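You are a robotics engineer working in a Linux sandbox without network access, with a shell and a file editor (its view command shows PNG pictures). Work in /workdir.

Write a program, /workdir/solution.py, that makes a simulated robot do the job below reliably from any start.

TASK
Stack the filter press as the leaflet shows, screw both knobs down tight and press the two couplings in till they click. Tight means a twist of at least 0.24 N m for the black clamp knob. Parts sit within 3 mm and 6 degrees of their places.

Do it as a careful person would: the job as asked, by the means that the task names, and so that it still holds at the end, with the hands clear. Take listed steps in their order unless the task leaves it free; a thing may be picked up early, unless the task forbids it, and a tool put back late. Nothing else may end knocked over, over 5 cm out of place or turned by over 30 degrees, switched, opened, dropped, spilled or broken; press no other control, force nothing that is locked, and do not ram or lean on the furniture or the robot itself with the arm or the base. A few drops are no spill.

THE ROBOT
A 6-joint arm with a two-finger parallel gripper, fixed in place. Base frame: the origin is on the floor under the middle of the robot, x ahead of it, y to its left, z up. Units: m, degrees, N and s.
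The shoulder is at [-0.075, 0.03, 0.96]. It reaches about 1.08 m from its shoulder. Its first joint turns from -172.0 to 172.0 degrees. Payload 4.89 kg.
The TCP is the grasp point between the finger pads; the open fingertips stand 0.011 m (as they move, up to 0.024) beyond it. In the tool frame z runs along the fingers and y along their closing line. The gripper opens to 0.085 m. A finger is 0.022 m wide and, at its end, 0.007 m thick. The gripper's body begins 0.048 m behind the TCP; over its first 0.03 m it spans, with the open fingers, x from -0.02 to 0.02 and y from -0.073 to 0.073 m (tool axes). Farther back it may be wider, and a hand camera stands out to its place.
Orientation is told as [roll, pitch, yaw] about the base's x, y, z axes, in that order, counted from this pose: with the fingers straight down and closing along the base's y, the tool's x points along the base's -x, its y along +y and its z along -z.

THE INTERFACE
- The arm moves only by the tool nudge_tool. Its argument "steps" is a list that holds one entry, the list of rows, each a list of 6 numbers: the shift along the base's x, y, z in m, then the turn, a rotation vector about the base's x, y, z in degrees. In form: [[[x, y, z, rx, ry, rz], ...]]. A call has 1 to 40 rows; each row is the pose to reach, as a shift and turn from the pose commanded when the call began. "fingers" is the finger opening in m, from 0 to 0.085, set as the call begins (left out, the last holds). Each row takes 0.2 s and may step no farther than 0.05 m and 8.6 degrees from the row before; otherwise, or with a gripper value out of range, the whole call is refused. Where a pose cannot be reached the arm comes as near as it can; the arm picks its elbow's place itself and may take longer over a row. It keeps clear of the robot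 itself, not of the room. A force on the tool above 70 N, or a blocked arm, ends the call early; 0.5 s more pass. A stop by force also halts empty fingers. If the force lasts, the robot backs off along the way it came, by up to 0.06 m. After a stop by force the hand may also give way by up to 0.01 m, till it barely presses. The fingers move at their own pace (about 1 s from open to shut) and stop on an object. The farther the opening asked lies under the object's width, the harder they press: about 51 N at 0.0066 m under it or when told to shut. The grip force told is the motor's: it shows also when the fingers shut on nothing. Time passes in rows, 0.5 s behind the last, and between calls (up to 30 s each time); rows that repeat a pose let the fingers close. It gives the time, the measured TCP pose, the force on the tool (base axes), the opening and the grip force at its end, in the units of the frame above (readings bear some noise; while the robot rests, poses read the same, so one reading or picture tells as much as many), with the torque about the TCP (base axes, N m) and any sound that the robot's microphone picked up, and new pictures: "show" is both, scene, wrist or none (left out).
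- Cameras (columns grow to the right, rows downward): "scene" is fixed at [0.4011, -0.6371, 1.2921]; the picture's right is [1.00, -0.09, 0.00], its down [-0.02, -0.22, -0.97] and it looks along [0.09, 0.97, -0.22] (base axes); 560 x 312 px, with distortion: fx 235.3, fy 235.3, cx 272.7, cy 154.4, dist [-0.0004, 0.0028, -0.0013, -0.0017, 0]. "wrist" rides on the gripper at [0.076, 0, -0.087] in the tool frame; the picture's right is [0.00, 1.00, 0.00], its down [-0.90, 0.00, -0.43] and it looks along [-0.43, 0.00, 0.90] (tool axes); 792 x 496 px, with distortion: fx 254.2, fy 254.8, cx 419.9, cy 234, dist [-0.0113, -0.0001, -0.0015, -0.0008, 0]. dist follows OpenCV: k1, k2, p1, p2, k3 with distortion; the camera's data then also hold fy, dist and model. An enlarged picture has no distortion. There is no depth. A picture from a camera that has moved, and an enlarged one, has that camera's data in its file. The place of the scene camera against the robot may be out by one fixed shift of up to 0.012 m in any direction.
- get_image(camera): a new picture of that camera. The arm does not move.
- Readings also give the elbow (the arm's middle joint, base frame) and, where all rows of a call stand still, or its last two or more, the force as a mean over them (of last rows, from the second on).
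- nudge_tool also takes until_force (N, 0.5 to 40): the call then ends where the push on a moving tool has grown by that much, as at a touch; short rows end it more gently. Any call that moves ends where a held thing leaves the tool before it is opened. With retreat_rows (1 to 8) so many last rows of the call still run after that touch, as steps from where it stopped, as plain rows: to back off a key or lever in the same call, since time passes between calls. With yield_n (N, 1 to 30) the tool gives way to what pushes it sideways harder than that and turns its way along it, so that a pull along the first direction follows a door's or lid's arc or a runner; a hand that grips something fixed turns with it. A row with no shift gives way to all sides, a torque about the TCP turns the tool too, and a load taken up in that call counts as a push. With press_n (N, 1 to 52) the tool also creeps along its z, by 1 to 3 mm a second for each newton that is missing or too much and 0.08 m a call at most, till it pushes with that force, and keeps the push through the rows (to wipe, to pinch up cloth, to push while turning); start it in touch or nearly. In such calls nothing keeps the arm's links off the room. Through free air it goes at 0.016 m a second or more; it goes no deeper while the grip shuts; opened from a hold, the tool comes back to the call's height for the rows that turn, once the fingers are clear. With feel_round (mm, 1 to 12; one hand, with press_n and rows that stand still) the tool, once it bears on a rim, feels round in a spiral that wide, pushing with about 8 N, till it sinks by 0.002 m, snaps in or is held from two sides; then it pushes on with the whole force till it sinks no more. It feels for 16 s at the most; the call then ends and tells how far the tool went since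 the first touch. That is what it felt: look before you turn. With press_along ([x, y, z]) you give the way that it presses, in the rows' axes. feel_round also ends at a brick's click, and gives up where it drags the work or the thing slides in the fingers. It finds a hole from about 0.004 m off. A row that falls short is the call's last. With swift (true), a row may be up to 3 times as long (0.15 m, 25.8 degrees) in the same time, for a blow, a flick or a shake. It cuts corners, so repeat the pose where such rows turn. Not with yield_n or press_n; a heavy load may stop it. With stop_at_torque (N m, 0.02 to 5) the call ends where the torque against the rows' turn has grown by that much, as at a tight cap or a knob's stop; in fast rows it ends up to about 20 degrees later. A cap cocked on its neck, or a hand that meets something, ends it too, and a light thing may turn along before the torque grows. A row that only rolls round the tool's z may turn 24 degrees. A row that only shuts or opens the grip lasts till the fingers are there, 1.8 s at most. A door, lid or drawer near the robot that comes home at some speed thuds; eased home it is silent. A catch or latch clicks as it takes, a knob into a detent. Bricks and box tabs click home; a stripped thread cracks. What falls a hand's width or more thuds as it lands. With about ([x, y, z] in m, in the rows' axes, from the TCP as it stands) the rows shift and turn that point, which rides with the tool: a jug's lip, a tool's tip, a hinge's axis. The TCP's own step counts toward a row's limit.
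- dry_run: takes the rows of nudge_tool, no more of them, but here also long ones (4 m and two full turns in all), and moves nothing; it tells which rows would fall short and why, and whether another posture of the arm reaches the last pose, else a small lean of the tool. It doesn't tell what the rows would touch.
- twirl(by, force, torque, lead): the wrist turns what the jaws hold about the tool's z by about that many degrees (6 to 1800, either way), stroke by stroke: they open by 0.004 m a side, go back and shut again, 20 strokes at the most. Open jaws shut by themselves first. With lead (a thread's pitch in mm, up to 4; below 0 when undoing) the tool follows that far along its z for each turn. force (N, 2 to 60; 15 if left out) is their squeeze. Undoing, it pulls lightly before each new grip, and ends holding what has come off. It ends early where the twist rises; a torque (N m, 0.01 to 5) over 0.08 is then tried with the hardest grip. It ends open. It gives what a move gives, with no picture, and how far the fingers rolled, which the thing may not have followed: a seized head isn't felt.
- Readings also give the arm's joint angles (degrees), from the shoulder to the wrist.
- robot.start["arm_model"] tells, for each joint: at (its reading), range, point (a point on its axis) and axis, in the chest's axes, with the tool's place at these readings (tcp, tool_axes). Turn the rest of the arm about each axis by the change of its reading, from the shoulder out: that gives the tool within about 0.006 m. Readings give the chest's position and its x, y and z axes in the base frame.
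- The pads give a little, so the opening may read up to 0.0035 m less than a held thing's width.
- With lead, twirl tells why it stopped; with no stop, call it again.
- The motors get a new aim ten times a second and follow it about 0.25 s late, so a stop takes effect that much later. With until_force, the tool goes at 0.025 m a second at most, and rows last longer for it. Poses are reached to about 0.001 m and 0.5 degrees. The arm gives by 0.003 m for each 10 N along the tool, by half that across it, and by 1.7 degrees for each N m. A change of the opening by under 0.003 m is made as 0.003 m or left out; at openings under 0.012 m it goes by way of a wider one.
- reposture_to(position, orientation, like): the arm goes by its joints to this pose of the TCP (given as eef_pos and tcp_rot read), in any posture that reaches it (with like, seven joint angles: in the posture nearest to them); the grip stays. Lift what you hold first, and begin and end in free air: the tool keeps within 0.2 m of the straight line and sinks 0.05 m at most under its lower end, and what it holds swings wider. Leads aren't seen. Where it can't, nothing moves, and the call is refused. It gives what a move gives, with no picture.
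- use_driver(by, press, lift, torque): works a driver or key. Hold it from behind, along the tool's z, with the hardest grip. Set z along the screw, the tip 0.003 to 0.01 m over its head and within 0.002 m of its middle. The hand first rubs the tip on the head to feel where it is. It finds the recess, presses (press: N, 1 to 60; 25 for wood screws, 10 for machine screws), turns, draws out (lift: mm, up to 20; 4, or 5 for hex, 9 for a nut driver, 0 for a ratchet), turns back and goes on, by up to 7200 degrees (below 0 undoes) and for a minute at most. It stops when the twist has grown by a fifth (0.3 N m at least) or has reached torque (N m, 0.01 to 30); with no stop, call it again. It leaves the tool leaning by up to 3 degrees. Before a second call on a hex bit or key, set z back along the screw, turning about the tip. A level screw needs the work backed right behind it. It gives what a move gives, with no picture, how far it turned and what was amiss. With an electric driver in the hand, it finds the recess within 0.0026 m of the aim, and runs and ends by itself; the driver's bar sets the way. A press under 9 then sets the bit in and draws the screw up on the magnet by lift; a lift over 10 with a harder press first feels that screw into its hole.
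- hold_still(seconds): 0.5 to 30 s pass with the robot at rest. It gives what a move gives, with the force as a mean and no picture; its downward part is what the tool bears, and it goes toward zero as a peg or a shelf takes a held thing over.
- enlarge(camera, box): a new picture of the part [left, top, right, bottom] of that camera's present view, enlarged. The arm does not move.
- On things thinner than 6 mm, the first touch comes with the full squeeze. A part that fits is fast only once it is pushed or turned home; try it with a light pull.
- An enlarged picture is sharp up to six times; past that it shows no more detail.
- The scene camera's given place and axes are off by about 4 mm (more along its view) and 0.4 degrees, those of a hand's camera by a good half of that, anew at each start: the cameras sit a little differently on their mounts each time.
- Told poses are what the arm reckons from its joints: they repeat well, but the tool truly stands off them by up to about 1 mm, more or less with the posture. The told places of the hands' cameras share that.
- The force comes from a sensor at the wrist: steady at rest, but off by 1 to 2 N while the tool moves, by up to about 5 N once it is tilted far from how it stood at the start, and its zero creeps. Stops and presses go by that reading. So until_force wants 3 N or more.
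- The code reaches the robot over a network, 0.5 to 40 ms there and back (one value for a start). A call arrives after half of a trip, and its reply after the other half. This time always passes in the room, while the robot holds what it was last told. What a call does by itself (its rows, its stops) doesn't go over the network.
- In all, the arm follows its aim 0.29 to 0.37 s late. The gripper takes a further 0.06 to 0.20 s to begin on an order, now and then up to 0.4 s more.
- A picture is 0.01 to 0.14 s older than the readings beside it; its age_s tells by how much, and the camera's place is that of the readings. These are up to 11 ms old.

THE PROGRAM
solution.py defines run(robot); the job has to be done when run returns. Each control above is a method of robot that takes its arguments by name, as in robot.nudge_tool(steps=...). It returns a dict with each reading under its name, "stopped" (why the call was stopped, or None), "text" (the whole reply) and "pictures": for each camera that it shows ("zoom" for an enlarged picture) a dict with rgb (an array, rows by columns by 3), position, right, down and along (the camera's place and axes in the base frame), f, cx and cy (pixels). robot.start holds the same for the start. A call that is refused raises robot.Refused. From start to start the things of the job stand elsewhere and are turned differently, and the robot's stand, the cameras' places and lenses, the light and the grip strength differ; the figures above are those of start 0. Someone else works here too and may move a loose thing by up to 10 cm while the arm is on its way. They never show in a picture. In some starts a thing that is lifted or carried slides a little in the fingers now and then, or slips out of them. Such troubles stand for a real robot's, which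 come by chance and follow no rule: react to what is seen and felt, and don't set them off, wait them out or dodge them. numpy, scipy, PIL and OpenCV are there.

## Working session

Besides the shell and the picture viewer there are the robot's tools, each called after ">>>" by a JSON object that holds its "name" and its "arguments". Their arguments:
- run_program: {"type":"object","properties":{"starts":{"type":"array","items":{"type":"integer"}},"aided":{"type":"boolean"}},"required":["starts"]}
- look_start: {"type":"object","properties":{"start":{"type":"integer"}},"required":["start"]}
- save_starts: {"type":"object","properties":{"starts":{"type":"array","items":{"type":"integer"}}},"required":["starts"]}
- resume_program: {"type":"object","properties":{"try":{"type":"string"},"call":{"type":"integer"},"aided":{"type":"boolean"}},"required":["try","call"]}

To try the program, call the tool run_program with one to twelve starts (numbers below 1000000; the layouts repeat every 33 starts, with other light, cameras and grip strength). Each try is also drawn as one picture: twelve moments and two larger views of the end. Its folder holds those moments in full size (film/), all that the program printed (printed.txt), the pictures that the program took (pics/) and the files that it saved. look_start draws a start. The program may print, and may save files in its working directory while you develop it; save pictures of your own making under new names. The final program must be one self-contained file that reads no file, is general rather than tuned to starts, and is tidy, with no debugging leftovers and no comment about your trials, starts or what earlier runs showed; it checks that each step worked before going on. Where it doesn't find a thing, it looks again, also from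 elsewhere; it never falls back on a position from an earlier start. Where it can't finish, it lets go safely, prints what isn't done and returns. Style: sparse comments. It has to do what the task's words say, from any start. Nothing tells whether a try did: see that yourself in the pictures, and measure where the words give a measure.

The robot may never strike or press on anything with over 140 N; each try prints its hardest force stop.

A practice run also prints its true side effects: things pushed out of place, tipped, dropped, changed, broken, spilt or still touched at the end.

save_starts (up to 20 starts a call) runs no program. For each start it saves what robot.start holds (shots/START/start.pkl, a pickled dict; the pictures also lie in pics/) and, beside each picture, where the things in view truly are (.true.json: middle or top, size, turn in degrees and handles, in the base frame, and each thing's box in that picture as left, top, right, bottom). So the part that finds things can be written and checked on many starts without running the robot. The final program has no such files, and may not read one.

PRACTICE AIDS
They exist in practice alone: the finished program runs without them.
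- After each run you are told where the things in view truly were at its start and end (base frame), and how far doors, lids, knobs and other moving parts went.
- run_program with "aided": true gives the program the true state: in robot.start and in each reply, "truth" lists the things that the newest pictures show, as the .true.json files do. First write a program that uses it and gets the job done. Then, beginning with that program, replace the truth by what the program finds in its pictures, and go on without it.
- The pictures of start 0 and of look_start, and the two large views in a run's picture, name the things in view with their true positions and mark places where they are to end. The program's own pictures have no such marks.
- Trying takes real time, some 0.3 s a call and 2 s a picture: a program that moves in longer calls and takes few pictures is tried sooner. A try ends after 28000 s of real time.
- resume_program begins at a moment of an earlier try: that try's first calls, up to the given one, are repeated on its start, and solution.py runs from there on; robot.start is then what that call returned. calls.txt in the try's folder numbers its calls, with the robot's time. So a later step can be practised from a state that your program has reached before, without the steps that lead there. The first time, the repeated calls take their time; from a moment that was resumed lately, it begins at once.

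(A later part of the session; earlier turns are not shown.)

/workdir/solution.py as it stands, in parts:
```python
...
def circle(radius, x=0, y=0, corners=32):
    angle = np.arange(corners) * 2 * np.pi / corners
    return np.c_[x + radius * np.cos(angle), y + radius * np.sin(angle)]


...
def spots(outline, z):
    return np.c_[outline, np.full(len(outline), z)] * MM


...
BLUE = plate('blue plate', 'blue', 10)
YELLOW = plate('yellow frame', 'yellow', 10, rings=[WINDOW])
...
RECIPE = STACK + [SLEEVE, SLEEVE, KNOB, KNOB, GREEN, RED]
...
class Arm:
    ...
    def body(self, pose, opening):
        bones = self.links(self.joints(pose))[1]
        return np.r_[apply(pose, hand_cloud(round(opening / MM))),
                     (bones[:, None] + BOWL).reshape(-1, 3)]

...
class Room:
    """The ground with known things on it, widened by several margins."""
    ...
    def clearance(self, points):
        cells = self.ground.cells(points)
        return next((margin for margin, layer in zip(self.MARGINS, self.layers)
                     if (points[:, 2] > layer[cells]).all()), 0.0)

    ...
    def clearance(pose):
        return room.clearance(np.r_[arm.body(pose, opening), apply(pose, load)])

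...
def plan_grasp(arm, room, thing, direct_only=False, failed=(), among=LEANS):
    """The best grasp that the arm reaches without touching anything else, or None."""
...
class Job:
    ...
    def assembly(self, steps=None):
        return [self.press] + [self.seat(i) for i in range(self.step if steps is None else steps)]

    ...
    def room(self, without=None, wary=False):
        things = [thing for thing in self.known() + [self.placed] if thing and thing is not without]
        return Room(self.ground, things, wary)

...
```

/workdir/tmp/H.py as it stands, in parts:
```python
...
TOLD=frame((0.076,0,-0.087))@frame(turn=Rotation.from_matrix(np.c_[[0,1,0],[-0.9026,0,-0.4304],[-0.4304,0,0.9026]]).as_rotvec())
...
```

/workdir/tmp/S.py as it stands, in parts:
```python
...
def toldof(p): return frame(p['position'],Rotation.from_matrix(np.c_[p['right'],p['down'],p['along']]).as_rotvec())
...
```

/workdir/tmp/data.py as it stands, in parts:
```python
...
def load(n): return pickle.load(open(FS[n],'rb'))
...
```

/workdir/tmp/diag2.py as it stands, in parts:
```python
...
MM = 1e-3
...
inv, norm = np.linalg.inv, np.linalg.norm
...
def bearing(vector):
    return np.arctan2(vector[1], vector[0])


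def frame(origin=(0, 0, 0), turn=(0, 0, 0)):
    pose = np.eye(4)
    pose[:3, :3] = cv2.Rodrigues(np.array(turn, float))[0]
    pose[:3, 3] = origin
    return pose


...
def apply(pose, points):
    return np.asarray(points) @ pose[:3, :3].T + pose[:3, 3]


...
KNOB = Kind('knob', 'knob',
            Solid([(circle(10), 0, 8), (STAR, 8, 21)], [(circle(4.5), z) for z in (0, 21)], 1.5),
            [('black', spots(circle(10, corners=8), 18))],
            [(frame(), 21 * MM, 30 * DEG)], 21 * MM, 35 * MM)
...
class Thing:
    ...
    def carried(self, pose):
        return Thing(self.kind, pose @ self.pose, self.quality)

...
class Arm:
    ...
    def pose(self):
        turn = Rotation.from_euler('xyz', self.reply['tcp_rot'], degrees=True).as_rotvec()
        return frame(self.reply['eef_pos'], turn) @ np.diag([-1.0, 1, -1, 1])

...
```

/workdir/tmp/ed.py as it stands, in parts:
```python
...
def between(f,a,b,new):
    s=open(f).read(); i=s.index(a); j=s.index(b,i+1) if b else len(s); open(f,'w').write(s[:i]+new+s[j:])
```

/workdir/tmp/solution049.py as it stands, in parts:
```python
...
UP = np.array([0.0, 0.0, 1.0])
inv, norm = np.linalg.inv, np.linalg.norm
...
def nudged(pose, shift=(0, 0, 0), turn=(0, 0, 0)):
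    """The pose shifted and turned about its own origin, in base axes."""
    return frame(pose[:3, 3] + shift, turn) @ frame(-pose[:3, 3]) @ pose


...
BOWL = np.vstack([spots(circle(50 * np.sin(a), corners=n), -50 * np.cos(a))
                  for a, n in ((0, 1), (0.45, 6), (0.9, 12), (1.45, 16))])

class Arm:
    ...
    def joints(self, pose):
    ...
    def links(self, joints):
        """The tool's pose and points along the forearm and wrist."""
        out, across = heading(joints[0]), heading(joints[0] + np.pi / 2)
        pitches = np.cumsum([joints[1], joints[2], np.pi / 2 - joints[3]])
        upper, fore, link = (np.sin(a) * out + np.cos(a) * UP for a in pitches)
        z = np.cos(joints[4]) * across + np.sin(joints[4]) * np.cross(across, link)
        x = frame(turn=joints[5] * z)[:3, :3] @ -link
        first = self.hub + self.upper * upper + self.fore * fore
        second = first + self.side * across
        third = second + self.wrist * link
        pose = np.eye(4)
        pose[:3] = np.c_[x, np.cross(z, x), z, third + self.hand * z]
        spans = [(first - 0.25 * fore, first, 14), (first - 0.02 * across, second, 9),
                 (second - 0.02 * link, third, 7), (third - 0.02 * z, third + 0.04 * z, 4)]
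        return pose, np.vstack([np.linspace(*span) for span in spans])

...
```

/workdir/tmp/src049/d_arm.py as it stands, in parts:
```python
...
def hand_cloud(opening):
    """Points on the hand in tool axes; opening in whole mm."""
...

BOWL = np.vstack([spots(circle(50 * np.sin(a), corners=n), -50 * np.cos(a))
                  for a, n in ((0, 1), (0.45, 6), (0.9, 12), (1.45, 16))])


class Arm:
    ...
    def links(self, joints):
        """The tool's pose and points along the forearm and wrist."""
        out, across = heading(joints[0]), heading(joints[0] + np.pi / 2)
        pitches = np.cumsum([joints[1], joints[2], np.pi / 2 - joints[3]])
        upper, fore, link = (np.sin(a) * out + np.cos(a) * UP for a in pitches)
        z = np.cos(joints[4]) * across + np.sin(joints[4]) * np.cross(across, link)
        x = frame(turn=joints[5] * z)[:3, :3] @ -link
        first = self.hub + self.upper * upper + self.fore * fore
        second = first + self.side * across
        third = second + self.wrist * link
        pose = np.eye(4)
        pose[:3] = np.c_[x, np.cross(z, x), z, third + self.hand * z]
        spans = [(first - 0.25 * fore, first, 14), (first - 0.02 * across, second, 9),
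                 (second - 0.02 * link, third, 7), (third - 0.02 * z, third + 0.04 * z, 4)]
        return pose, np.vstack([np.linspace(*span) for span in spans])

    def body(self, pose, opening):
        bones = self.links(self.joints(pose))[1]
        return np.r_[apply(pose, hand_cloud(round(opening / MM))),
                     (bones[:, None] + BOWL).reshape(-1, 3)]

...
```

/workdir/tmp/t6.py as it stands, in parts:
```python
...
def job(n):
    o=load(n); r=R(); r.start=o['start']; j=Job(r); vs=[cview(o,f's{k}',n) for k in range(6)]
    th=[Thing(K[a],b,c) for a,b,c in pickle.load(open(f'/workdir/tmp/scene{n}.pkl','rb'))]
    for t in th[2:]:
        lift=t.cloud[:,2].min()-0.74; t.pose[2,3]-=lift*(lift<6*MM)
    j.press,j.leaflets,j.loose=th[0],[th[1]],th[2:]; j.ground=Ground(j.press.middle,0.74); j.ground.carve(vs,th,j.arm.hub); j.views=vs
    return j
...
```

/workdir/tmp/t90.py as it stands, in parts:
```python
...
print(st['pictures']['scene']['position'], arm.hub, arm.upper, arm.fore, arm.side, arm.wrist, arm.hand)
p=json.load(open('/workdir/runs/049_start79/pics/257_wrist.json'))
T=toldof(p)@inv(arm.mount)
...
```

>>> {"name": "run_program", "arguments": {"starts": [79], "aided": true}}

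```text
start 79: the program ran to its end; ended at 29 s after 23 calls; force stops 0; side effects: none; picture: runs/053_start79/film.png
truly, at the start (base frame, m): blue drain plate middle [0.374, 0.597, 0.745], turned 15.0 degrees; white filter pad middle [0.676, 0.377, 0.756], turned -45.0 degrees; yellow spacer frame middle [0.178, 0.726, 0.745], turned 133.0 degrees; blue drain plate middle [0.271, 0.491, 0.745], turned 109.0 degrees; black filter pad middle [0.74, 0.44, 0.756], turned -45.0 degrees; yellow spacer frame middle [0.272, 0.839, 0.745], turned -86.0 degrees; blue drain plate middle [0.596, 0.657, 0.745], turned 136.0 degrees; brown filter pad middle [0.612, 0.314, 0.756], turned -45.0 degrees; yellow spacer frame middle [0.477, 0.832, 0.745], turned -150.0 degrees; steel head plate middle [0.581, 0.154, 0.747], turned 24.0 degrees; white sleeve middle [0.665, 0.084, 0.751], turned 146.0 degrees; white sleeve middle [0.654, 0.225, 0.751], turned -66.0 degrees; black clamp knob middle [0.885, 0.358, 0.75], turned 170.0 degrees; black clamp knob middle [0.467, 0.308, 0.75], turned -79.0 degrees; red inlet coupling middle [0.51, 0.367, 0.748], turned 58.0 degrees; green outlet coupling middle [0.374, 0.736, 0.748], turned 46.0 degrees
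truly, at the end (base frame, m): blue drain plate middle [0.374, 0.597, 0.745], turned 15.0 degrees; white filter pad middle [0.676, 0.377, 0.756], turned -45.0 degrees; yellow spacer frame middle [0.178, 0.726, 0.745], turned 133.0 degrees; blue drain plate middle [0.271, 0.491, 0.745], turned 109.0 degrees; black filter pad middle [0.74, 0.44, 0.756], turned -45.0 degrees; yellow spacer frame middle [0.272, 0.839, 0.745], turned -86.0 degrees; blue drain plate middle [0.596, 0.657, 0.745], turned 136.0 degrees; brown filter pad middle [0.612, 0.314, 0.756], turned -45.0 degrees; yellow spacer frame middle [0.477, 0.832, 0.745], turned -150.0 degrees; steel head plate middle [0.581, 0.154, 0.747], turned 24.0 degrees; white sleeve middle [0.665, 0.084, 0.751], turned 146.0 degrees; white sleeve middle [0.654, 0.225, 0.751], turned -66.0 degrees; black clamp knob middle [0.885, 0.358, 0.75], turned 170.0 degrees; black clamp knob middle [0.467, 0.308, 0.75], turned -79.0 degrees; red inlet coupling middle [0.51, 0.367, 0.748], turned 58.0 degrees; green outlet coupling middle [0.374, 0.736, 0.748], turned 46.0 degrees
.2819, 1.1839]
4 [0.5906, 0.6594, 0.7959] [0.5906 0.6592 0.7962] [-0.5, -0.6, 2.4] [0.5015 0.5314 0.9686] [50.3, 58.4, 0.0, 64.6, 139.5, 119.9, -120.8] [0.2859, 0.283, 1.1821]
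5 [0.5907, 0.6592, 0.7929] [0.5906 0.6592 0.7932] [0.3, -0.1, 2.0] [0.5016 0.5312 0.9656] [50.3, 58.7, 0.0, 64.6, 139.7, 119.9, -120.8] [0.287, 0.2842, 1.181]
6 [0.5904, 0.6592, 0.7898] [0.5906 0.6592 0.7902] [-0.7, -0.2, 1.8] [0.5013 0.5312 0.9625] [50.3, 58.9, 0.0, 64.6, 140.0, 119.9, -120.8] [0.2869, 0.2838, 1.1791]
7 [0.5906, 0.6595, 0.7869] [0.5906 0.6592 0.7872] [0.4, -0.6, 2.4] [0.5015 0.5315 0.9596] [50.3, 59.2, 0.0, 64.6, 140.2, 119.9, -120.8] [0.288, 0.2851, 1.1781]
8 [0.5907, 0.6592, 0.7838] [0.5906 0.6592 0.7842] [0.0, 0.2, 1.9] [0.5016 0.5312 0.9565] [50.3, 59.5, 0.0, 64.6, 140.5, 119.9, -120.8] [0.2892, 0.2858, 1.176]
9 [0.5906, 0.6594, 0.7809] [0.5906 0.6592 0.7812] [-0.3, -0.1, 2.3] [0.5015 0.5314 0.9536] [50.3, 59.7, 0.0, 64.6, 140.7, 119.9, -120.8] [0.2889, 0.2871, 1.1748]
10 [0.5906, 0.6591, 0.778] [0.5906 0.6592 0.7782] [-0.4, -0.6, 2.2] [0.5015 0.5311 0.9507] [50.3, 59.9, 0.0, 64.6, 141.0, 119.9, -120.8] [0.2899, 0.2871, 1.1731]
11 [0.5908, 0.6594, 0.7758] [0.5906 0.6592 0.7752] [0.0, -0.8, 2.2] [0.5016 0.5312 0.9484] [50.3, 60.1, 0.0, 64.5, 141.2, 119.9, -120.8] [0.2899, 0.2882, 1.172]
12 [0.5912, 0.6602, 0.7767] [0.5906 0.6592 0.7722] [0.0, -1.1, 2.0] [0.5016 0.5312 0.9486] [50.3, 60.2, 0.0, 64.4, 141.4, 119.9, -120.8] [0.2901, 0.288, 1.171]
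13 [0.5918, 0.6606, 0.7772] [0.5906 0.6592 0.7692] [-0.3, -1.3, 2.3] [0.5017 0.531  0.9484] [50.3, 60.3, 0.0, 64.3, 141.6, 119.9, -120.8] [0.2907, 0.288, 1.1703]
14 [0.5923, 0.6613, 0.778] [0.5906 0.6592 0.7662] [-0.5, -1.1, 2.3] [0.5018 0.5313 0.9487] [50.3, 60.3, 0.0, 64.3, 141.9, 119.9, -120.8] [0.2907, 0.288, 1.1703]
T stopped in row 2: the arm was blocked (forearm on something outside); the commanded pose is now the measured one t: 26.7
eef_pos: [0.5926, 0.6615, 0.7782]
tcp_rot: [-0.9, 34.2, 166.1]
ft_force: [-0.7, -0.9, 2.5]
torque: [0.19, 0.15, 0.12]
opening: 0.0851
grasp_force: 0.1
joint angles: [50.3, 60.2, 0.0, 64.4, 142.0, 119.9, -120.8]
elbow: [0.29, 0.288, 1.171]
joints allow a turn about the tool's z of: [290.0, -50.0]
the forearm leant on something, up to 49 N
chest position: [-0.0003, -0.0005, 0.96]
chest axes: [[1.0, 0.0, 0.0003], [0.0, 1.0, 0.0004], [-0.0003, -0.0004, 1.0]]
hardest press of base, trunk or arm so far: 44 N
stops so far: 1
stopped in row 2: the arm was blocked (forearm on something outside)
```

```bash
cd /workdir; cp solution.py tmp/diag2.py; cp tmp/solution049.py solution.py; d=$(ls -d runs/05*_start79 | tail -1); echo $d; ls $d; cat $d/printed.txt
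```

```text
runs/053_start79
calls.txt
film
film.png
my_scene.png
my_zoom.png
pics
printed.txt
solution.py
0 [0.5907, 0.6594, 0.8081] [0.5906 0.6592 0.8082] [0.1, -0.7, 1.9] [0.5016 0.5314 0.9808] [50.3, 57.5, 0.0, 64.5, 138.4, 119.9, -120.8] [0.2841, 0.2798, 1.1879]
1 [0.5908, 0.6594, 0.805] [0.5906 0.6592 0.8052] [0.1, -0.6, 1.8] [0.5017 0.5314 0.9777] [50.3, 57.7, 0.0, 64.5, 138.7, 119.9, -120.8] [0.284, 0.2809, 1.187]
2 [0.5908, 0.6593, 0.8019] [0.5906 0.6592 0.8022] [-0.3, -0.6, 2.0] [0.5017 0.5313 0.9746] [50.3, 58.0, 0.0, 64.5, 139.0, 119.9, -120.8] [0.2851, 0.2822, 1.185]
3 [0.5906, 0.6592, 0.7989] [0.5906 0.6592 0.7992] [-0.4, -0.9, 2.2] [0.5015 0.5312 0.9716] [50.3, 58.2, 0.0, 64.6, 139.2, 119.9, -120.8] [0.286, 0.2819, 1.1839]
4 [0.5906, 0.6594, 0.7959] [0.5906 0.6592 0.7962] [-0.5, -0.6, 2.4] [0.5015 0.5314 0.9686] [50.3, 58.4, 0.0, 64.6, 139.5, 119.9, -120.8] [0.2859, 0.283, 1.1821]
5 [0.5907, 0.6592, 0.7929] [0.5906 0.6592 0.7932] [0.3, -0.1, 2.0] [0.5016 0.5312 0.9656] [50.3, 58.7, 0.0, 64.6, 139.7, 119.9, -120.8] [0.287, 0.2842, 1.181]
6 [0.5904, 0.6592, 0.7898] [0.5906 0.6592 0.7902] [-0.7, -0.2, 1.8] [0.5013 0.5312 0.9625] [50.3, 58.9, 0.0, 64.6, 140.0, 119.9, -120.8] [0.2869, 0.2838, 1.1791]
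7 [0.5906, 0.6595, 0.7869] [0.5906 0.6592 0.7872] [0.4, -0.6, 2.4] [0.5015 0.5315 0.9596] [50.3, 59.2, 0.0, 64.6, 140.2, 119.9, -120.8] [0.288, 0.2851, 1.1781]
8 [0.5907, 0.6592, 0.7838] [0.5906 0.6592 0.7842] [0.0, 0.2, 1.9] [0.5016 0.5312 0.9565] [50.3, 59.5, 0.0, 64.6, 140.5, 119.9, -120.8] [0.2892, 0.2858, 1.176]
9 [0.5906, 0.6594, 0.7809] [0.5906 0.6592 0.7812] [-0.3, -0.1, 2.3] [0.5015 0.5314 0.9536] [50.3, 59.7, 0.0, 64.6, 140.7, 119.9, -120.8] [0.2889, 0.2871, 1.1748]
10 [0.5906, 0.6591, 0.778] [0.5906 0.6592 0.7782] [-0.4, -0.6, 2.2] [0.5015 0.5311 0.9507] [50.3, 59.9, 0.0, 64.6, 141.0, 119.9, -120.8] [0.2899, 0.2871, 1.1731]
11 [0.5908, 0.6594, 0.7758] [0.5906 0.6592 0.7752] [0.0, -0.8, 2.2] [0.5016 0.5312 0.9484] [50.3, 60.1, 0.0, 64.5, 141.2, 119.9, -120.8] [0.2899, 0.2882, 1.172]
12 [0.5912, 0.6602, 0.7767] [0.5906 0.6592 0.7722] [0.0, -1.1, 2.0] [0.5016 0.5312 0.9486] [50.3, 60.2, 0.0, 64.4, 141.4, 119.9, -120.8] [0.2901, 0.288, 1.171]
13 [0.5918, 0.6606, 0.7772] [0.5906 0.6592 0.7692] [-0.3, -1.3, 2.3] [0.5017 0.531  0.9484] [50.3, 60.3, 0.0, 64.3, 141.6, 119.9, -120.8] [0.2907, 0.288, 1.1703]
14 [0.5923, 0.6613, 0.778] [0.5906 0.6592 0.7662] [-0.5, -1.1, 2.3] [0.5018 0.5313 0.9487] [50.3, 60.3, 0.0, 64.3, 141.9, 119.9, -120.8] [0.2907, 0.288, 1.1703]
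T stopped in row 2: the arm was blocked (forearm on something outside); the commanded pose is now the measured one t: 26.7
eef_pos: [0.5926, 0.6615, 0.7782]
tcp_rot: [-0.9, 34.2, 166.1]
ft_force: [-0.7, -0.9, 2.5]
torque: [0.19, 0.15, 0.12]
opening: 0.0851
grasp_force: 0.1
joint angles: [50.3, 60.2, 0.0, 64.4, 142.0, 119.9, -120.8]
elbow: [0.29, 0.288, 1.171]
joints allow a turn about the tool's z of: [290.0, -50.0]
the forearm leant on something, up to 49 N
chest position: [-0.0003, -0.0005, 0.96]
chest axes: [[1.0, 0.0, 0.0003], [0.0, 1.0, 0.0004], [-0.0003, -0.0004, 1.0]]
hardest press of base, trunk or arm so far: 44 N
stops so far: 1
stopped in row 2: the arm was blocked (forearm on something outside)
```

View /workdir/runs/053_start79/my_zoom.png

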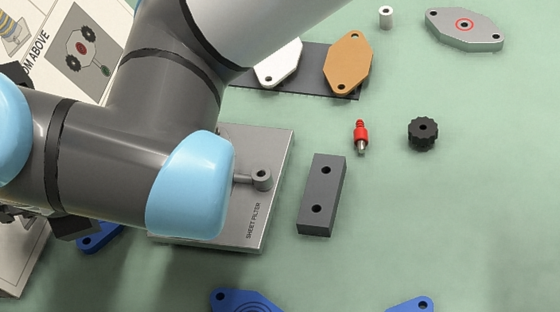

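View /workdir/runs/053_start79/film.png

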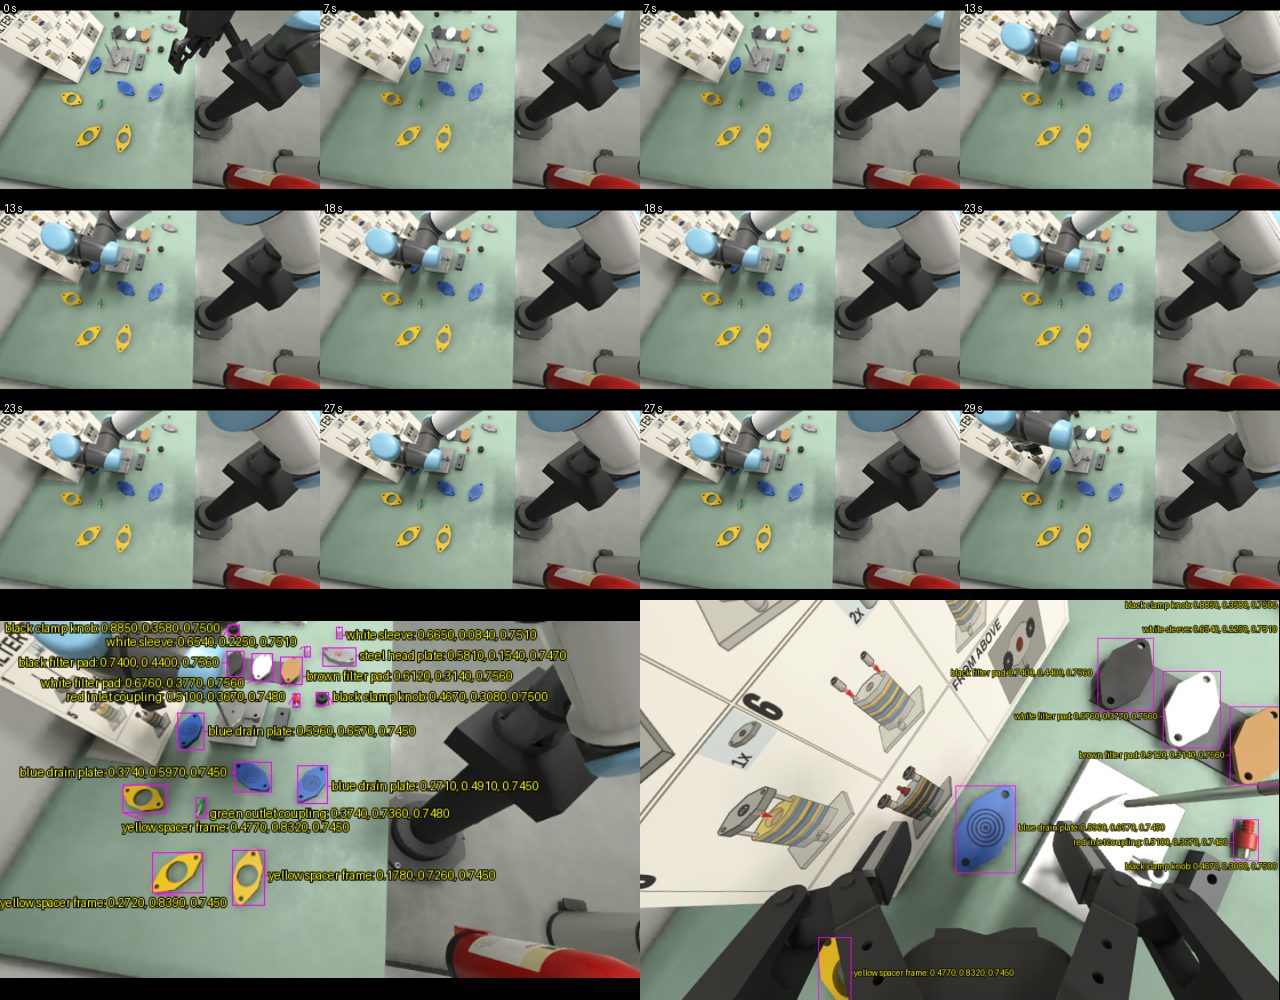

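```bash
cd /workdir; python3 -c "
import pickle,numpy as np
np.set_printoptions(precision=4,suppress=True)
m=pickle.load(open('shots/79/start.pkl','rb'))['arm_model']
for k,v in m.items(): print(k,v)
"; cat tmp/t6.py | head -50; grep -n "ROD_TOP" src/*.py | head -5
```

```text
at [58.52, -4.68, 0.0, 112.37, 107.64, 90.05, 58.58]
range [[-170.0, 170.0], [-95.0, 112.0], [0.0, 0.0], [2.0, 164.0], [-66.0, 273.0], [-170.0, 170.0], [-175.0, 175.0]]
point [[0.06, 0.0, 0.0], [-0.0577, 0.0721, 0.0], [-0.0577, 0.0721, 0.0], [0.0359, -0.0259, 0.4236], [0.2309, 0.2926, 0.3044], [0.1226, 0.3589, 0.3044], [0.1749, 0.444, 0.2044]]
axis [[0.0, 0.0, 1.0], [-0.8528, 0.5222, 0.0], [0.0, 0.0, 0.0], [-0.8528, 0.5222, 0.0], [0.8528, -0.5222, 0.0], [-0.5222, -0.8528, 0.0009], [0.0003, -0.0013, -1.0]]
slides [False, False, False, False, False, False, False]
tcp [0.1749, 0.4439, 0.0623]
tool_axes [[-1.0, 0.001, -0.0003], [0.001, 1.0, -0.0013], [0.0003, -0.0013, -1.0]]
import sys,os; sys.path.insert(0,'/workdir/tmp')
from H import *
def job(n):
    o=load(n); r=R(); r.start=o['start']; j=Job(r); vs=[cview(o,f's{k}',n) for k in range(6)]
    th=[Thing(K[a],b,c) for a,b,c in pickle.load(open(f'/workdir/tmp/scene{n}.pkl','rb'))]
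    for t in th[2:]:
        lift=t.cloud[:,2].min()-0.74; t.pose[2,3]-=lift*(lift<6*MM)
    j.press,j.leaflets,j.loose=th[0],[th[1]],th[2:]; j.ground=Ground(j.press.middle,0.74); j.ground.carve(vs,th,j.arm.hub); j.views=vs
    return j
def tell(j,t,g): return f" {t.kind.name.split()[0]}({np.degrees(np.arccos(-g.pose[2,2]))*np.sign(g.pose[2,0]):.0f},w{g.width*1e3:.0f},c{j.room(t).clearance(j.arm.body(g.pose,g.opening))*1e3:.0f}{'' if g.direct else ',ind'})"
def restage(j,t,g):
    j.loose.remove(t); j.arm.reply=dict(j.arm.reply,opening=g.width); held=t.carried(inv(g.pose)); hover=nudged(g.pose,0.05*UP)
    pose,part=plan_rest(j.arm,j.room(),held,hover); plan_route(j.arm,j.room(),hover,nudged(pose,0.03*UP),g.width,held.cloud); j.loose.append(part); return part
if __name__=='__main__':
  for n in map(int,sys.argv[1:]):
    if not os.path.exists(f'/workdir/tmp/scene{n}.pkl'): continue
    t0=time.time(); j=job(n); line=''
    for t in [t for t in j.loose if j.fenced_in(t)]:
        g=j.grasp_for(t); line+=' EARLY'+tell(j,t,g); restage(j,t,g)
    for j.step,kind in enumerate(RECIPE):
        try:
            t=j.choose(kind); g=j.grasp_for(t)
            if not g.direct or g.cost>3 or abs(g.pose[2,2])<.99 and kind.form=='plate': line+=tell(j,t,g)
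            if not g.direct: t=restage(j,t,g); assert j.grasp_for(t).direct
            j.loose.remove(t)
        except Trouble as e: line+=f' [{e}]'
    print(n,line,'t%.0f'%(time.time()-t0),flush=True)
src/b_parts.py:18:ROD_Y, ROD_TOP, PLATEN_TOP, SOCKET_X, SOCKET_TOP = 45, 154, 36, -60, 32    # mm
src/b_parts.py:93:PRESS = press_part([(PLATE[:, ::-1], 12, PLATEN_TOP), (circle(4, 0, ROD_Y), PLATEN_TOP, ROD_TOP),
src/b_parts.py:94:                    (circle(4, 0, -ROD_Y), PLATEN_TOP, ROD_TOP)], [(circle(3.85), PLATEN_TOP)])
src/f_job.py:320:        over_the_rods = self.floor + (ROD_TOP + 10) * MM - seen.cloud[:, 2].min()
src/f_job.py:366:        position = apply(self.press.pose, (ROD_TOP * MM + HOVER) * UP + shift)
```

```bash
cd /workdir; export OMP_NUM_THREADS=1
for d in runs/049_start*; do echo $d $(stat -c %y $d/solution.py | cut -c12-19) $(stat -c %y $d/pics/000_scene.png | cut -c12-19) $(stat -c %y $d/calls.txt | cut -c12-19); done
cat tmp/H.py; cat > tmp/t91.py <<'EOF'
import sys
import t6, S
from t6 import *
G=Arm.body.__globals__
def bowl(r): return np.vstack([spots(circle(r*np.sin(a),corners=n),-r*np.cos(a)) for a,n in ((0,1),(0.35,8),(0.7,14),(1.05,20),(1.45,24))])
OLD=G['BOWL']; NEW=bowl(float(sys.argv[1]))
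for n in map(int,sys.argv[2:]):
    t0=time.time(); j=job(n); line=''
    for t in j.loose:
        j.step=0
        G['BOWL']=OLD; room=Room(j.ground,j.assembly(RECIPE.index(t.kind)+(6 if t.kind in (BLUE,YELLOW) else 0))+j.leaflets+[o for o in j.loose if o is not t]); a=plan_grasp(j.arm,room,t)
        G['BOWL']=NEW
        if a and room.clearance(j.arm.body(a.pose,a.opening))>=0.014: continue
        b=plan_grasp(j.arm,room,t)
        ca,cb=getattr(a,'cost',99),getattr(b,'cost',99)
        if abs(ca-cb)>0.01: line+=f' {t.kind.name.split()[0]} {ca:.1f}->{cb:.1f}'
    print(n,line,'t%.0f'%(time.time()-t0),flush=True)
EOF
cd tmp; (timeout 200 python3 t91.py 72 13 27 0 2 4 6 8 10 12 14 16 18 20 22 24 26 28 > t91a.txt 2>&1 & timeout 200 python3 t91.py 72 1 3 5 7 9 11 15 17 19 21 23 25 29 30 31 32 > t91b.txt 2>&1; wait); cat t91a.txt t91b.txt
```

```text
runs/049_start69 07:25:17 00:00:00 00:00:00
runs/049_start70 07:25:30 00:00:00 00:00:00
runs/049_start71 07:25:16 00:00:00 00:00:00
runs/049_start72 07:25:48 00:00:00 00:00:00
runs/049_start73 07:25:47 00:00:00 00:00:00
runs/049_start74 07:25:30 00:00:00 00:00:00
runs/049_start75 07:25:28 00:00:00 00:00:00
runs/049_start76 07:25:16 00:00:00 00:00:00
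runs/049_start77 07:25:17 00:00:00 00:00:00
runs/049_start78 07:25:44 00:00:00 00:00:00
runs/049_start79 07:25:30 00:00:00 00:00:00
runs/049_start80 07:25:46 00:00:00 00:00:00
import sys; sys.path.insert(0,'/workdir/tmp')
from S import *
K={k.name:k for k in RECIPE+[PRESS,LEAFLET]}
def held(f):
    pic,pose,op,mount,name,before,after,truth=pickle.load(open(f,'rb'))
    return View(pic,pose,op,mount),Thing(K[name],before),Thing(K[name],after),truth
def meas(f):
    pic,pose,op,mount,name,guess,bl,truth,im,told,focal,centre,dist=pickle.load(open(f,'rb'))
    z=View(pic,pose,op,mount); w=copy(z); w.image=np.float32(im); w.told=told; w.focal=focal; w.centre=centre; w.distortion=dist; w.size=np.array(im.shape[1::-1]); w.remount(mount); w.tone=w.bench_tone()
    return z,w,Thing(K[name],guess),[Thing(K[a],b) for a,b in bl],truth
def show(ims,cols=3,w=520):
    ims=[cv2.resize(i,(w,int(w*.626)),interpolation=cv2.INTER_AREA) for i in ims]
    while len(ims)%cols: ims.append(ims[0]*0)
    cv2.imwrite('/workdir/tmp/m.png',np.vstack([np.hstack(ims[i:i+cols]) for i in range(0,len(ims),cols)])[...,::-1])
def meas2(f):
    pic,pose,op,mount,name,guess,bl,truth,im,told,focal,centre,dist=pickle.load(open(f,'rb'))
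    z=View(pic,pose,op,mount); w=copy(z); w.image=np.float32(im); w.focal=focal; w.centre=centre; w.distortion=dist; w.size=np.array(im.shape[1::-1]); w.tone=w.bench_tone()
    return z,w,Thing(K[name],guess),[Thing(K[a],b) for a,b in bl],truth
class R: pass
def state(f):
    d=pickle.load(open(f,'rb')); un=lambda t:t and Thing(K[t[0]],t[1],t[2]); r=R()
    T=d['aim']; rot=Rotation.from_matrix(T[:3,:3]@np.diag([-1.,1,-1])).as_euler('xyz',degrees=True)
    r.start=dict(d['start'],eef_pos=T[:3,3],tcp_rot=rot,opening=0.085,pictures={'wrist':dict(right=[1,0,0],down=[0,1,0],along=[0,0,1],position=[0,0,0])})
    j=Job(r); j.floor=d['floor']; j.arm.mount=d['mount']; j.step=d['step']; j.press=un(d['press']); j.held=un(d['held']); j.leaflets=[un(t) for t in d['leaflets']]; j.loose=[un(t) for t in d['loose']]
    g=j.ground=Ground(np.zeros(3),0); g.low,g.floor,h,*r=d['ground']; g.heights=np.float32(h)[:699,:699]; g.racks=r[0] if r else g.racks; g.fixtures=r[1] if len(r)>1 else g.heights; return j
import json
from PIL import Image
def pic(run,name):
    d=json.load(open(f'/workdir/runs/{run}/pics/{name}.json')); d['rgb']=np.array(Image.open(f'/workdir/runs/{run}/pics/{name}.png').convert('RGB')); return d
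TOLD=frame((0.076,0,-0.087))@frame(turn=Rotation.from_matrix(np.c_[[0,1,0],[-0.9026,0,-0.4304],[-0.4304,0,0.9026]]).as_rotvec())
def pview(run,name,mount,opening=0.085):
    d=pic(run,name); return View(d,toldof(d)@inv(TOLD),opening,mount)
13  t7
27  blue 30.0->49.8 knob 16.3->17.9 t7
Traceback (most recent call last):
  File "/workdir/tmp/t91.py", line 8, in <module>
    t0=time.time(); j=job(n); line=''
                      ~~~^^^
  File "/workdir/tmp/t6.py", line 4, in job
    o=load(n); r=R(); r.start=o['start']; j=Job(r); vs=[cview(o,f's{k}',n) for k in range(6)]
                                                        ~~~~~^^^^^^^^^^^^^
  File "/workdir/tmp/S.py", line 17, in cview
    def cview(o,k,n): return viewof(o,k,MOUNTS[n])
                                        ~~~~~~^^^
KeyError: 0
1  knob 16.8->24.5 t8
3  t7
5  head 13.1->13.3 t7
7  t7
9  sleeve 0.1->5.5 t7
11  knob 25.6->44.2 t7
15  t7
17  t7
19  head 13.7->15.8 green 12.2->12.7 t7
21  yellow 14.6->14.7 sleeve 0.1->1.8 t7
23  yellow 17.9->18.3 knob 5.7->12.8 t9
25  t7
29  t8
30  t7
31  knob 0.2->12.8 t8
32  red 10.5->13.2 t8
```

```bash
cd /workdir; export OMP_NUM_THREADS=1; stat -c '%n %y %z' runs/049_start79 runs/049_start79/calls.txt runs/048_start20 tmp/solution049.py | cut -c1-120
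cd src; PYTHONPATH=../tmp python3 - <<'EOF'
s=open('d_arm.py').read()
a="spans = [(first - 0.25 * fore, first, 14), (first - 0.02 * across, second, 9),"
b="spans = [(first - 0.25 * fore, first + 0.03 * fore, 20), (first - 0.02 * across, second, 9),"
assert s.count(a)==1; s=s.replace(a,b)
a="for a, n in ((0, 1), (0.45, 6), (0.9, 12), (1.45, 16))])"
b="for a, n in ((0, 1), (0.3, 8), (0.6, 14), (0.95, 20), (1.45, 24))])"
assert s.count(a)==1; s=s.replace(a,b)
open('d_arm.py','w').write(s)
EOF
cd ../tmp; cat > t92.py <<'EOF'
import sys, json
from t6 import *
G=Arm.body.__globals__
O={}; exec(open('/workdir/tmp/solution049.py').read(),O)
NEW=(G['BOWL'],Arm.links)
def use(new):
    G['BOWL'],Arm.links=NEW if new else (O['BOWL'],O['Arm'].links)
for n in map(int,sys.argv[1:]):
    if n not in MOUNTS: continue
    t0=time.time(); j=job(n); line=''
    if n==13:
        T=toldof(json.load(open('/workdir/runs/049_start79/pics/257_wrist.json')))@inv(TOLD)
        room=Room(j.ground,j.assembly(6)); print('press',j.press.middle)
        for new in (0,1):
            use(new); print(new,[(round(T[2,3]+dz,3),room.clearance(j.arm.body(nudged(T,dz*UP),0.085)[-len(G['BOWL'])*len(j.arm.links(j.arm.joints(T))[1]):])) for dz in np.arange(0,-0.051,-0.01)])
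    for t in j.loose:
        room=Room(j.ground,j.assembly(RECIPE.index(t.kind)+(6 if t.kind in (BLUE,YELLOW) else 0))+j.leaflets+[o for o in j.loose if o is not t])
        use(0); a=plan_grasp(j.arm,room,t)
        use(1)
        if a and room.clearance(j.arm.body(a.pose,a.opening))>=0.014: continue
        b=plan_grasp(j.arm,room,t)
        ca,cb=getattr(a,'cost',99),getattr(b,'cost',99)
        if abs(ca-cb)>0.01: line+=f' {t.kind.name.split()[0]} {ca:.1f}->{cb:.1f}'
    print(n,line,'t%.0f'%(time.time()-t0),flush=True)
EOF
(timeout 200 python3 t92.py 13 27 0 2 4 6 8 10 12 14 16 18 20 22 24 26 28 > t91a.txt 2>&1 & timeout 200 python3 t92.py 1 3 5 7 9 11 15 17 19 21 23 25 29 30 31 32 > t91b.txt 2>&1; wait); cat t91a.txt t91b.txt
```

```text
runs/049_start79 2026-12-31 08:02:38.936520939 +0000 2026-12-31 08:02:38.936520939 +0000
runs/049_start79/calls.txt 1970-01-01 00:00:00.000000000 +0000 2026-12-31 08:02:38.876520937 +0000
runs/048_start20 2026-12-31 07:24:11.600436608 +0000 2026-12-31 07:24:11.600436608 +0000
tmp/solution049.py 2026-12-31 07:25:04.242239462 +0000 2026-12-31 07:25:04.242239462 +0000
press [0.5536 0.5397 0.74  ]
0 [(np.float64(0.811), 0.014), (np.float64(0.801), 0.014), (np.float64(0.791), 0.014), (np.float64(0.781), 0.014), (np.float64(0.771), 0.014), (np.float64(0.761), 0.014)]
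1 [(np.float64(0.811), 0.014), (np.float64(0.801), 0.014), (np.float64(0.791), 0.008), (np.float64(0.781), 0.002), (np.float64(0.771), 0.0009000000000000001), (np.float64(0.761), 0.0009000000000000001)]
13  t7
27  knob 16.3->17.9 t8
2  t7
4  t7
6  t8
8  t7
10  t7
12  t7
14  t6
16  t7
18  t7
20  sleeve 0.2->5.5 t7
22  t7
24  t8
26  t7
28  t10
1  knob 16.8->18.4 t8
3  t8
5  t7
7  t8
9  t7
11  knob 25.6->55.5 t7
15  t7
17  t7
19  t6
21  t6
23  t8
25  t6
29  t7
30  t7
31  t8
32  t8
```

```bash
cd /workdir; export OMP_NUM_THREADS=1; cp tmp/src049/d_arm.py src/d_arm.py; cd src; python3 - <<'EOF'
s=open('d_arm.py').read()
def sub(a,b):
    global s
    assert s.count(a)==1,a; s=s.replace(a,b)
sub("""BOWL = np.vstack([spots(circle(50 * np.sin(a), corners=n), -50 * np.cos(a))
                  for a, n in ((0, 1), (0.45, 6), (0.9, 12), (1.45, 16))])
""","""def bowl(radius, rings):
    return np.vstack([spots(circle(radius * np.sin(a), corners=n), -radius * np.cos(a)) for a, n in rings])


LINK_SKIN = bowl(50, ((0, 1), (0.45, 6), (0.9, 12), (1.45, 16)))
# The housing at the forearm's end, dense enough that no rod slips between the points.
HOUSING_SKIN = bowl(74, [(a, 1 + int(78 * np.sin(a))) for a in np.arange(0, 1.55, 0.08)])
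""")
sub('''"""The tool's pose and points along the forearm and wrist."""''','''"""The tool's pose and points along the forearm, from its end on, and the wrist."""''')
sub("(first - 0.25 * fore, first, 14)","(first, first - 0.25 * fore, 14)")
sub("""        return np.r_[apply(pose, hand_cloud(round(opening / MM))),
                     (bones[:, None] + BOWL).reshape(-1, 3)]""","""        return np.r_[apply(pose, hand_cloud(round(opening / MM))),
                     (bones[:, None] + LINK_SKIN).reshape(-1, 3), bones[0] + HOUSING_SKIN]""")
open('d_arm.py','w').write(s)
EOF
grep -n BOWL *.py; cd ../tmp; cat > t92.py <<'EOF'
import sys, json
from t6 import *
G=Arm.body.__globals__
NEW=G['HOUSING_SKIN']
def use(new): G['HOUSING_SKIN']=NEW if new else NEW[:0]
for n in map(int,sys.argv[1:]):
    if n not in MOUNTS: continue
    t0=time.time(); j=job(n); line=''
    if n==13:
        T=toldof(json.load(open('/workdir/runs/049_start79/pics/257_wrist.json')))@inv(TOLD)
        room=Room(j.ground,j.assembly(6)); print(len(NEW),len(hand_cloud(85)))
        print([(round(float(T[2,3]+dz),3),room.clearance(j.arm.body(nudged(T,dz*UP),0.085)[-len(NEW):])) for dz in np.arange(0,-0.051,-0.005)])
    for t in j.loose:
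        room=Room(j.ground,j.assembly(RECIPE.index(t.kind)+(6 if t.kind in (BLUE,YELLOW) else 0))+j.leaflets+[o for o in j.loose if o is not t])
        use(0); a=plan_grasp(j.arm,room,t)
        use(1)
        if a and room.clearance(j.arm.body(a.pose,a.opening))>=0.014: continue
        b=plan_grasp(j.arm,room,t)
        ca,cb=getattr(a,'cost',99),getattr(b,'cost',99)
        if abs(ca-cb)>0.01: line+=f' {t.kind.name.split()[0]} {ca:.1f}->{cb:.1f}'
    if line: print(n,line,'t%.0f'%(time.time()-t0),flush=True)
EOF
(timeout 200 python3 t92.py 13 27 2 4 6 8 10 12 14 16 18 20 22 24 26 28 > t91a.txt 2>&1 & timeout 200 python3 t92.py 1 3 5 7 9 11 15 17 19 21 23 25 29 30 31 32 > t91b.txt 2>&1; wait); cat t91a.txt t91b.txt; (timeout 100 python3 t6.py 11 13 20 > t91a.txt 2>&1 & timeout 100 python3 t6.py 1 27 > t91b.txt 2>&1; wait); cat t91a.txt t91b.txt
```

```text
975 2554
[(0.811, 0.014), (0.806, 0.014), (0.801, 0.014), (0.796, 0.008), (0.791, 0.008), (0.786, 0.004), (0.781, 0.0009000000000000001), (0.776, 0.0), (0.771, 0.0), (0.766, 0.0), (0.761, 0.0)]
27  blue 30.0->99.0 knob 16.3->17.9 t8
8  head 1.9->5.7 t7
16  head 0.3->1.9 t7
20  sleeve 0.2->12.7 t7
26  sleeve 15.0->15.2 t7
1  knob 16.8->24.5 t9
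11  knob 25.6->99.0 t8
19  green 12.2->12.5 t7
31  knob 0.2->5.5 t8
Traceback (most recent call last):
  File "/workdir/tmp/t6.py", line 23, in <module>
    if not g.direct or g.cost>3 or abs(g.pose[2,2])<.99 and kind.form=='plate': line+=tell(j,t,g)
           ^^^^^^^^
AttributeError: 'NoneType' object has no attribute 'direct'
1  knob(41,w35,c4,ind) green(45,w16,c4) red(-4,w16,c14,ind) t20
Traceback (most recent call last):
  File "/workdir/tmp/t6.py", line 23, in <module>
    if not g.direct or g.cost>3 or abs(g.pose[2,2])<.99 and kind.form=='plate': line+=tell(j,t,g)
           ^^^^^^^^
AttributeError: 'NoneType' object has no attribute 'direct'
```

```bash
cd /workdir; export OMP_NUM_THREADS=1; cd src; python3 - <<'EOF'
s=open('d_arm.py').read()
def sub(a,b):
    global s
    assert s.count(a)==1,a; s=s.replace(a,b)
sub("""# The housing at the forearm's end, dense enough that no rod slips between the points.
HOUSING_SKIN = bowl(74, [(a, 1 + int(78 * np.sin(a))) for a in np.arange(0, 1.55, 0.08)])
""","""# The forearm's end stands out past the wrist; these points are too close for a rod to pass between.
FOREARM_END = bowl(44, [(a, 1 + int(50 * np.sin(a))) for a in np.arange(0, 1.6, 0.125)])
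""")
sub("spans = [(first, first - 0.25 * fore, 14), (first - 0.02 * across, second, 9),","spans = [(first - 0.25 * fore, first, 14), (first - 0.02 * across, second, 9),")
sub('''"""The tool's pose and points along the forearm, from its end on, and the wrist."""''','''"""The tool's pose, points along the forearm and wrist, and the forearm's end."""''')
sub("return pose, np.vstack([np.linspace(*span) for span in spans])","return pose, np.vstack([np.linspace(*span) for span in spans]), first + 0.03 * fore")
sub("bones = self.links(self.joints(pose))[1]","_, bones, end = self.links(self.joints(pose))")
sub("bones[0] + HOUSING_SKIN]","end + FOREARM_END]")
open('d_arm.py','w').write(s)
EOF
grep -n "links(" *.py; cd ../tmp; sed -i 's/HOUSING_SKIN/FOREARM_END/g' t92.py
(timeout 200 python3 t92.py 13 27 8 16 20 26 > t91a.txt 2>&1 & timeout 200 python3 t92.py 11 1 19 31 9 23 > t91b.txt 2>&1; wait); cat t91a.txt t91b.txt; (timeout 100 python3 t6.py 11 13 > t91a.txt 2>&1 & timeout 100 python3 t6.py 27 > t91b.txt 2>&1; wait); cat t91a.txt t91b.txt
```

```text
d_arm.py:91:    def links(self, joints):
d_arm.py:108:        _, bones, end = self.links(self.joints(pose))
d_arm.py:117:            poses = [self.links(q)[0] for q in np.linspace(a, b, count + 1)]
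405 2554
[(0.811, 0.014), (0.806, 0.014), (0.801, 0.014), (0.796, 0.014), (0.791, 0.014), (0.786, 0.008), (0.781, 0.002), (0.776, 0.0), (0.771, 0.0), (0.766, 0.0), (0.761, 0.0)]
27  knob 16.3->17.9 t7
20  sleeve 0.2->5.5 t7
11  knob 25.6->62.5 t7
11  yellow(0,w56,c8) sleeve(-19,w18,c14,ind) knob(41,w35,c1,ind) green(45,w16,c14) red(45,w16,c14) t14
13  blue(0,w56,c2) yellow(-8,w56,c14,ind) green(0,w16,c14,ind) red(45,w16,c14) t14
27  blue(-30,w69,c4,ind) yellow(-8,w56,c14,ind) knob(49,w35,c8,ind) green(45,w16,c8) red(45,w16,c14) t15
```

```bash
cd /workdir/tmp; export OMP_NUM_THREADS=1; cat > t93.py <<'EOF'
import sys
from t6 import *
G=Arm.body.__globals__
NEW=G['FOREARM_END']
def use(new): G['FOREARM_END']=NEW if new else NEW[:0]
j=job(11); rods=apply(j.press.pose,np.array([[0,.045,.154],[0,-.045,.154]]))
t=max((t for t in j.loose if t.kind is KNOB),key=lambda t:norm((t.middle-j.arm.hub)[:2])); print(t.middle, j.press.middle, norm(t.middle-j.press.middle))
room=Room(j.ground,j.assembly(12)+j.leaflets)
rng=np.random.default_rng(int(sys.argv[1]))
for i in range(6):
    u=t.carried(frame(np.r_[rng.normal(0,0.0015,2)*(i>0),0])); line=''
    for new in (0,1):
        use(new); g=plan_grasp(j.arm,room,u)
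        if not g: line+=' None'; continue
        _,b,e=j.arm.links(j.arm.joints(g.pose))
        line+=f" | cost {g.cost:.1f} lean {np.degrees(np.arccos(-g.pose[2,2])):.0f} az {np.degrees(bearing(g.pose[:3,2])):.0f} end-rod {norm(rods-e,axis=1).min()*1e3:.0f} bones-rod {norm(rods[:,None]-b,axis=-1).min()*1e3:.0f} c {room.clearance(j.arm.body(g.pose,g.opening))*1e3:.1f} chand {room.clearance(j.arm.body(g.pose,g.opening)[:-1400])*1e3:.1f} h {g.height*1e3:.0f}"
    print(line,flush=True)
EOF
(timeout 100 python3 t93.py 1 > t91a.txt 2>&1 & timeout 100 python3 t93.py 2 > t91b.txt 2>&1; wait); cat t91a.txt t91b.txt
```

```text
[1.0446 0.4087 0.7505] [0.5891 0.5041 0.7406] 0.46545336307501517
 | cost 25.6 lean 49 az 38 end-rod 412 bones-rod 277 c 8.0 chand 14.0 h 8 | cost 62.5 lean 41 az 38 end-rod 412 bones-rod 275 c 0.9 chand 14.0 h 8
 | cost 25.6 lean 49 az 38 end-rod 414 bones-rod 278 c 8.0 chand 14.0 h 8 | cost 62.5 lean 41 az 38 end-rod 414 bones-rod 276 c 0.9 chand 14.0 h 8
 | cost 26.1 lean 41 az 38 end-rod 408 bones-rod 271 c 8.0 chand 14.0 h 8 | cost 44.4 lean 41 az 38 end-rod 413 bones-rod 275 c 2.0 chand 14.0 h 8
 | cost 24.3 lean 41 az 38 end-rod 407 bones-rod 269 c 14.0 chand 14.0 h 8 | cost 62.5 lean 41 az 38 end-rod 411 bones-rod 274 c 0.9 chand 14.0 h 8
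 | cost 25.7 lean 49 az 38 end-rod 412 bones-rod 277 c 8.0 chand 14.0 h 8 | cost 44.2 lean 41 az 38 end-rod 412 bones-rod 275 c 2.0 chand 14.0 h 8
 | cost 25.6 lean 49 az 38 end-rod 412 bones-rod 276 c 8.0 chand 14.0 h 8 | cost 62.5 lean 41 az 38 end-rod 412 bones-rod 274 c 0.9 chand 14.0 h 8
[1.0446 0.4087 0.7505] [0.5891 0.5041 0.7406] 0.46545336307501517
 | cost 25.6 lean 49 az 38 end-rod 412 bones-rod 277 c 8.0 chand 14.0 h 8 | cost 62.5 lean 41 az 38 end-rod 412 bones-rod 275 c 0.9 chand 14.0 h 8
 | cost 22.8 lean 38 az 23 end-rod 374 bones-rod 236 c 14.0 chand 14.0 h 8 | cost 22.8 lean 38 az 23 end-rod 374 bones-rod 236 c 14.0 chand 14.0 h 8
 | cost 29.6 lean 49 az 38 end-rod 413 bones-rod 277 c 4.0 chand 14.0 h 8 None
 | cost 25.6 lean 49 az 38 end-rod 411 bones-rod 276 c 8.0 chand 14.0 h 8 | cost 62.5 lean 41 az 38 end-rod 411 bones-rod 274 c 0.9 chand 14.0 h 8
 | cost 25.6 lean 49 az 38 end-rod 413 bones-rod 277 c 8.0 chand 14.0 h 8 | cost 62.5 lean 41 az 38 end-rod 413 bones-rod 276 c 0.9 chand 14.0 h 8
 | cost 26.1 lean 41 az 38 end-rod 409 bones-rod 272 c 8.0 chand 14.0 h 8 | cost 44.3 lean 41 az 38 end-rod 414 bones-rod 276 c 2.0 chand 14.0 h 8
```

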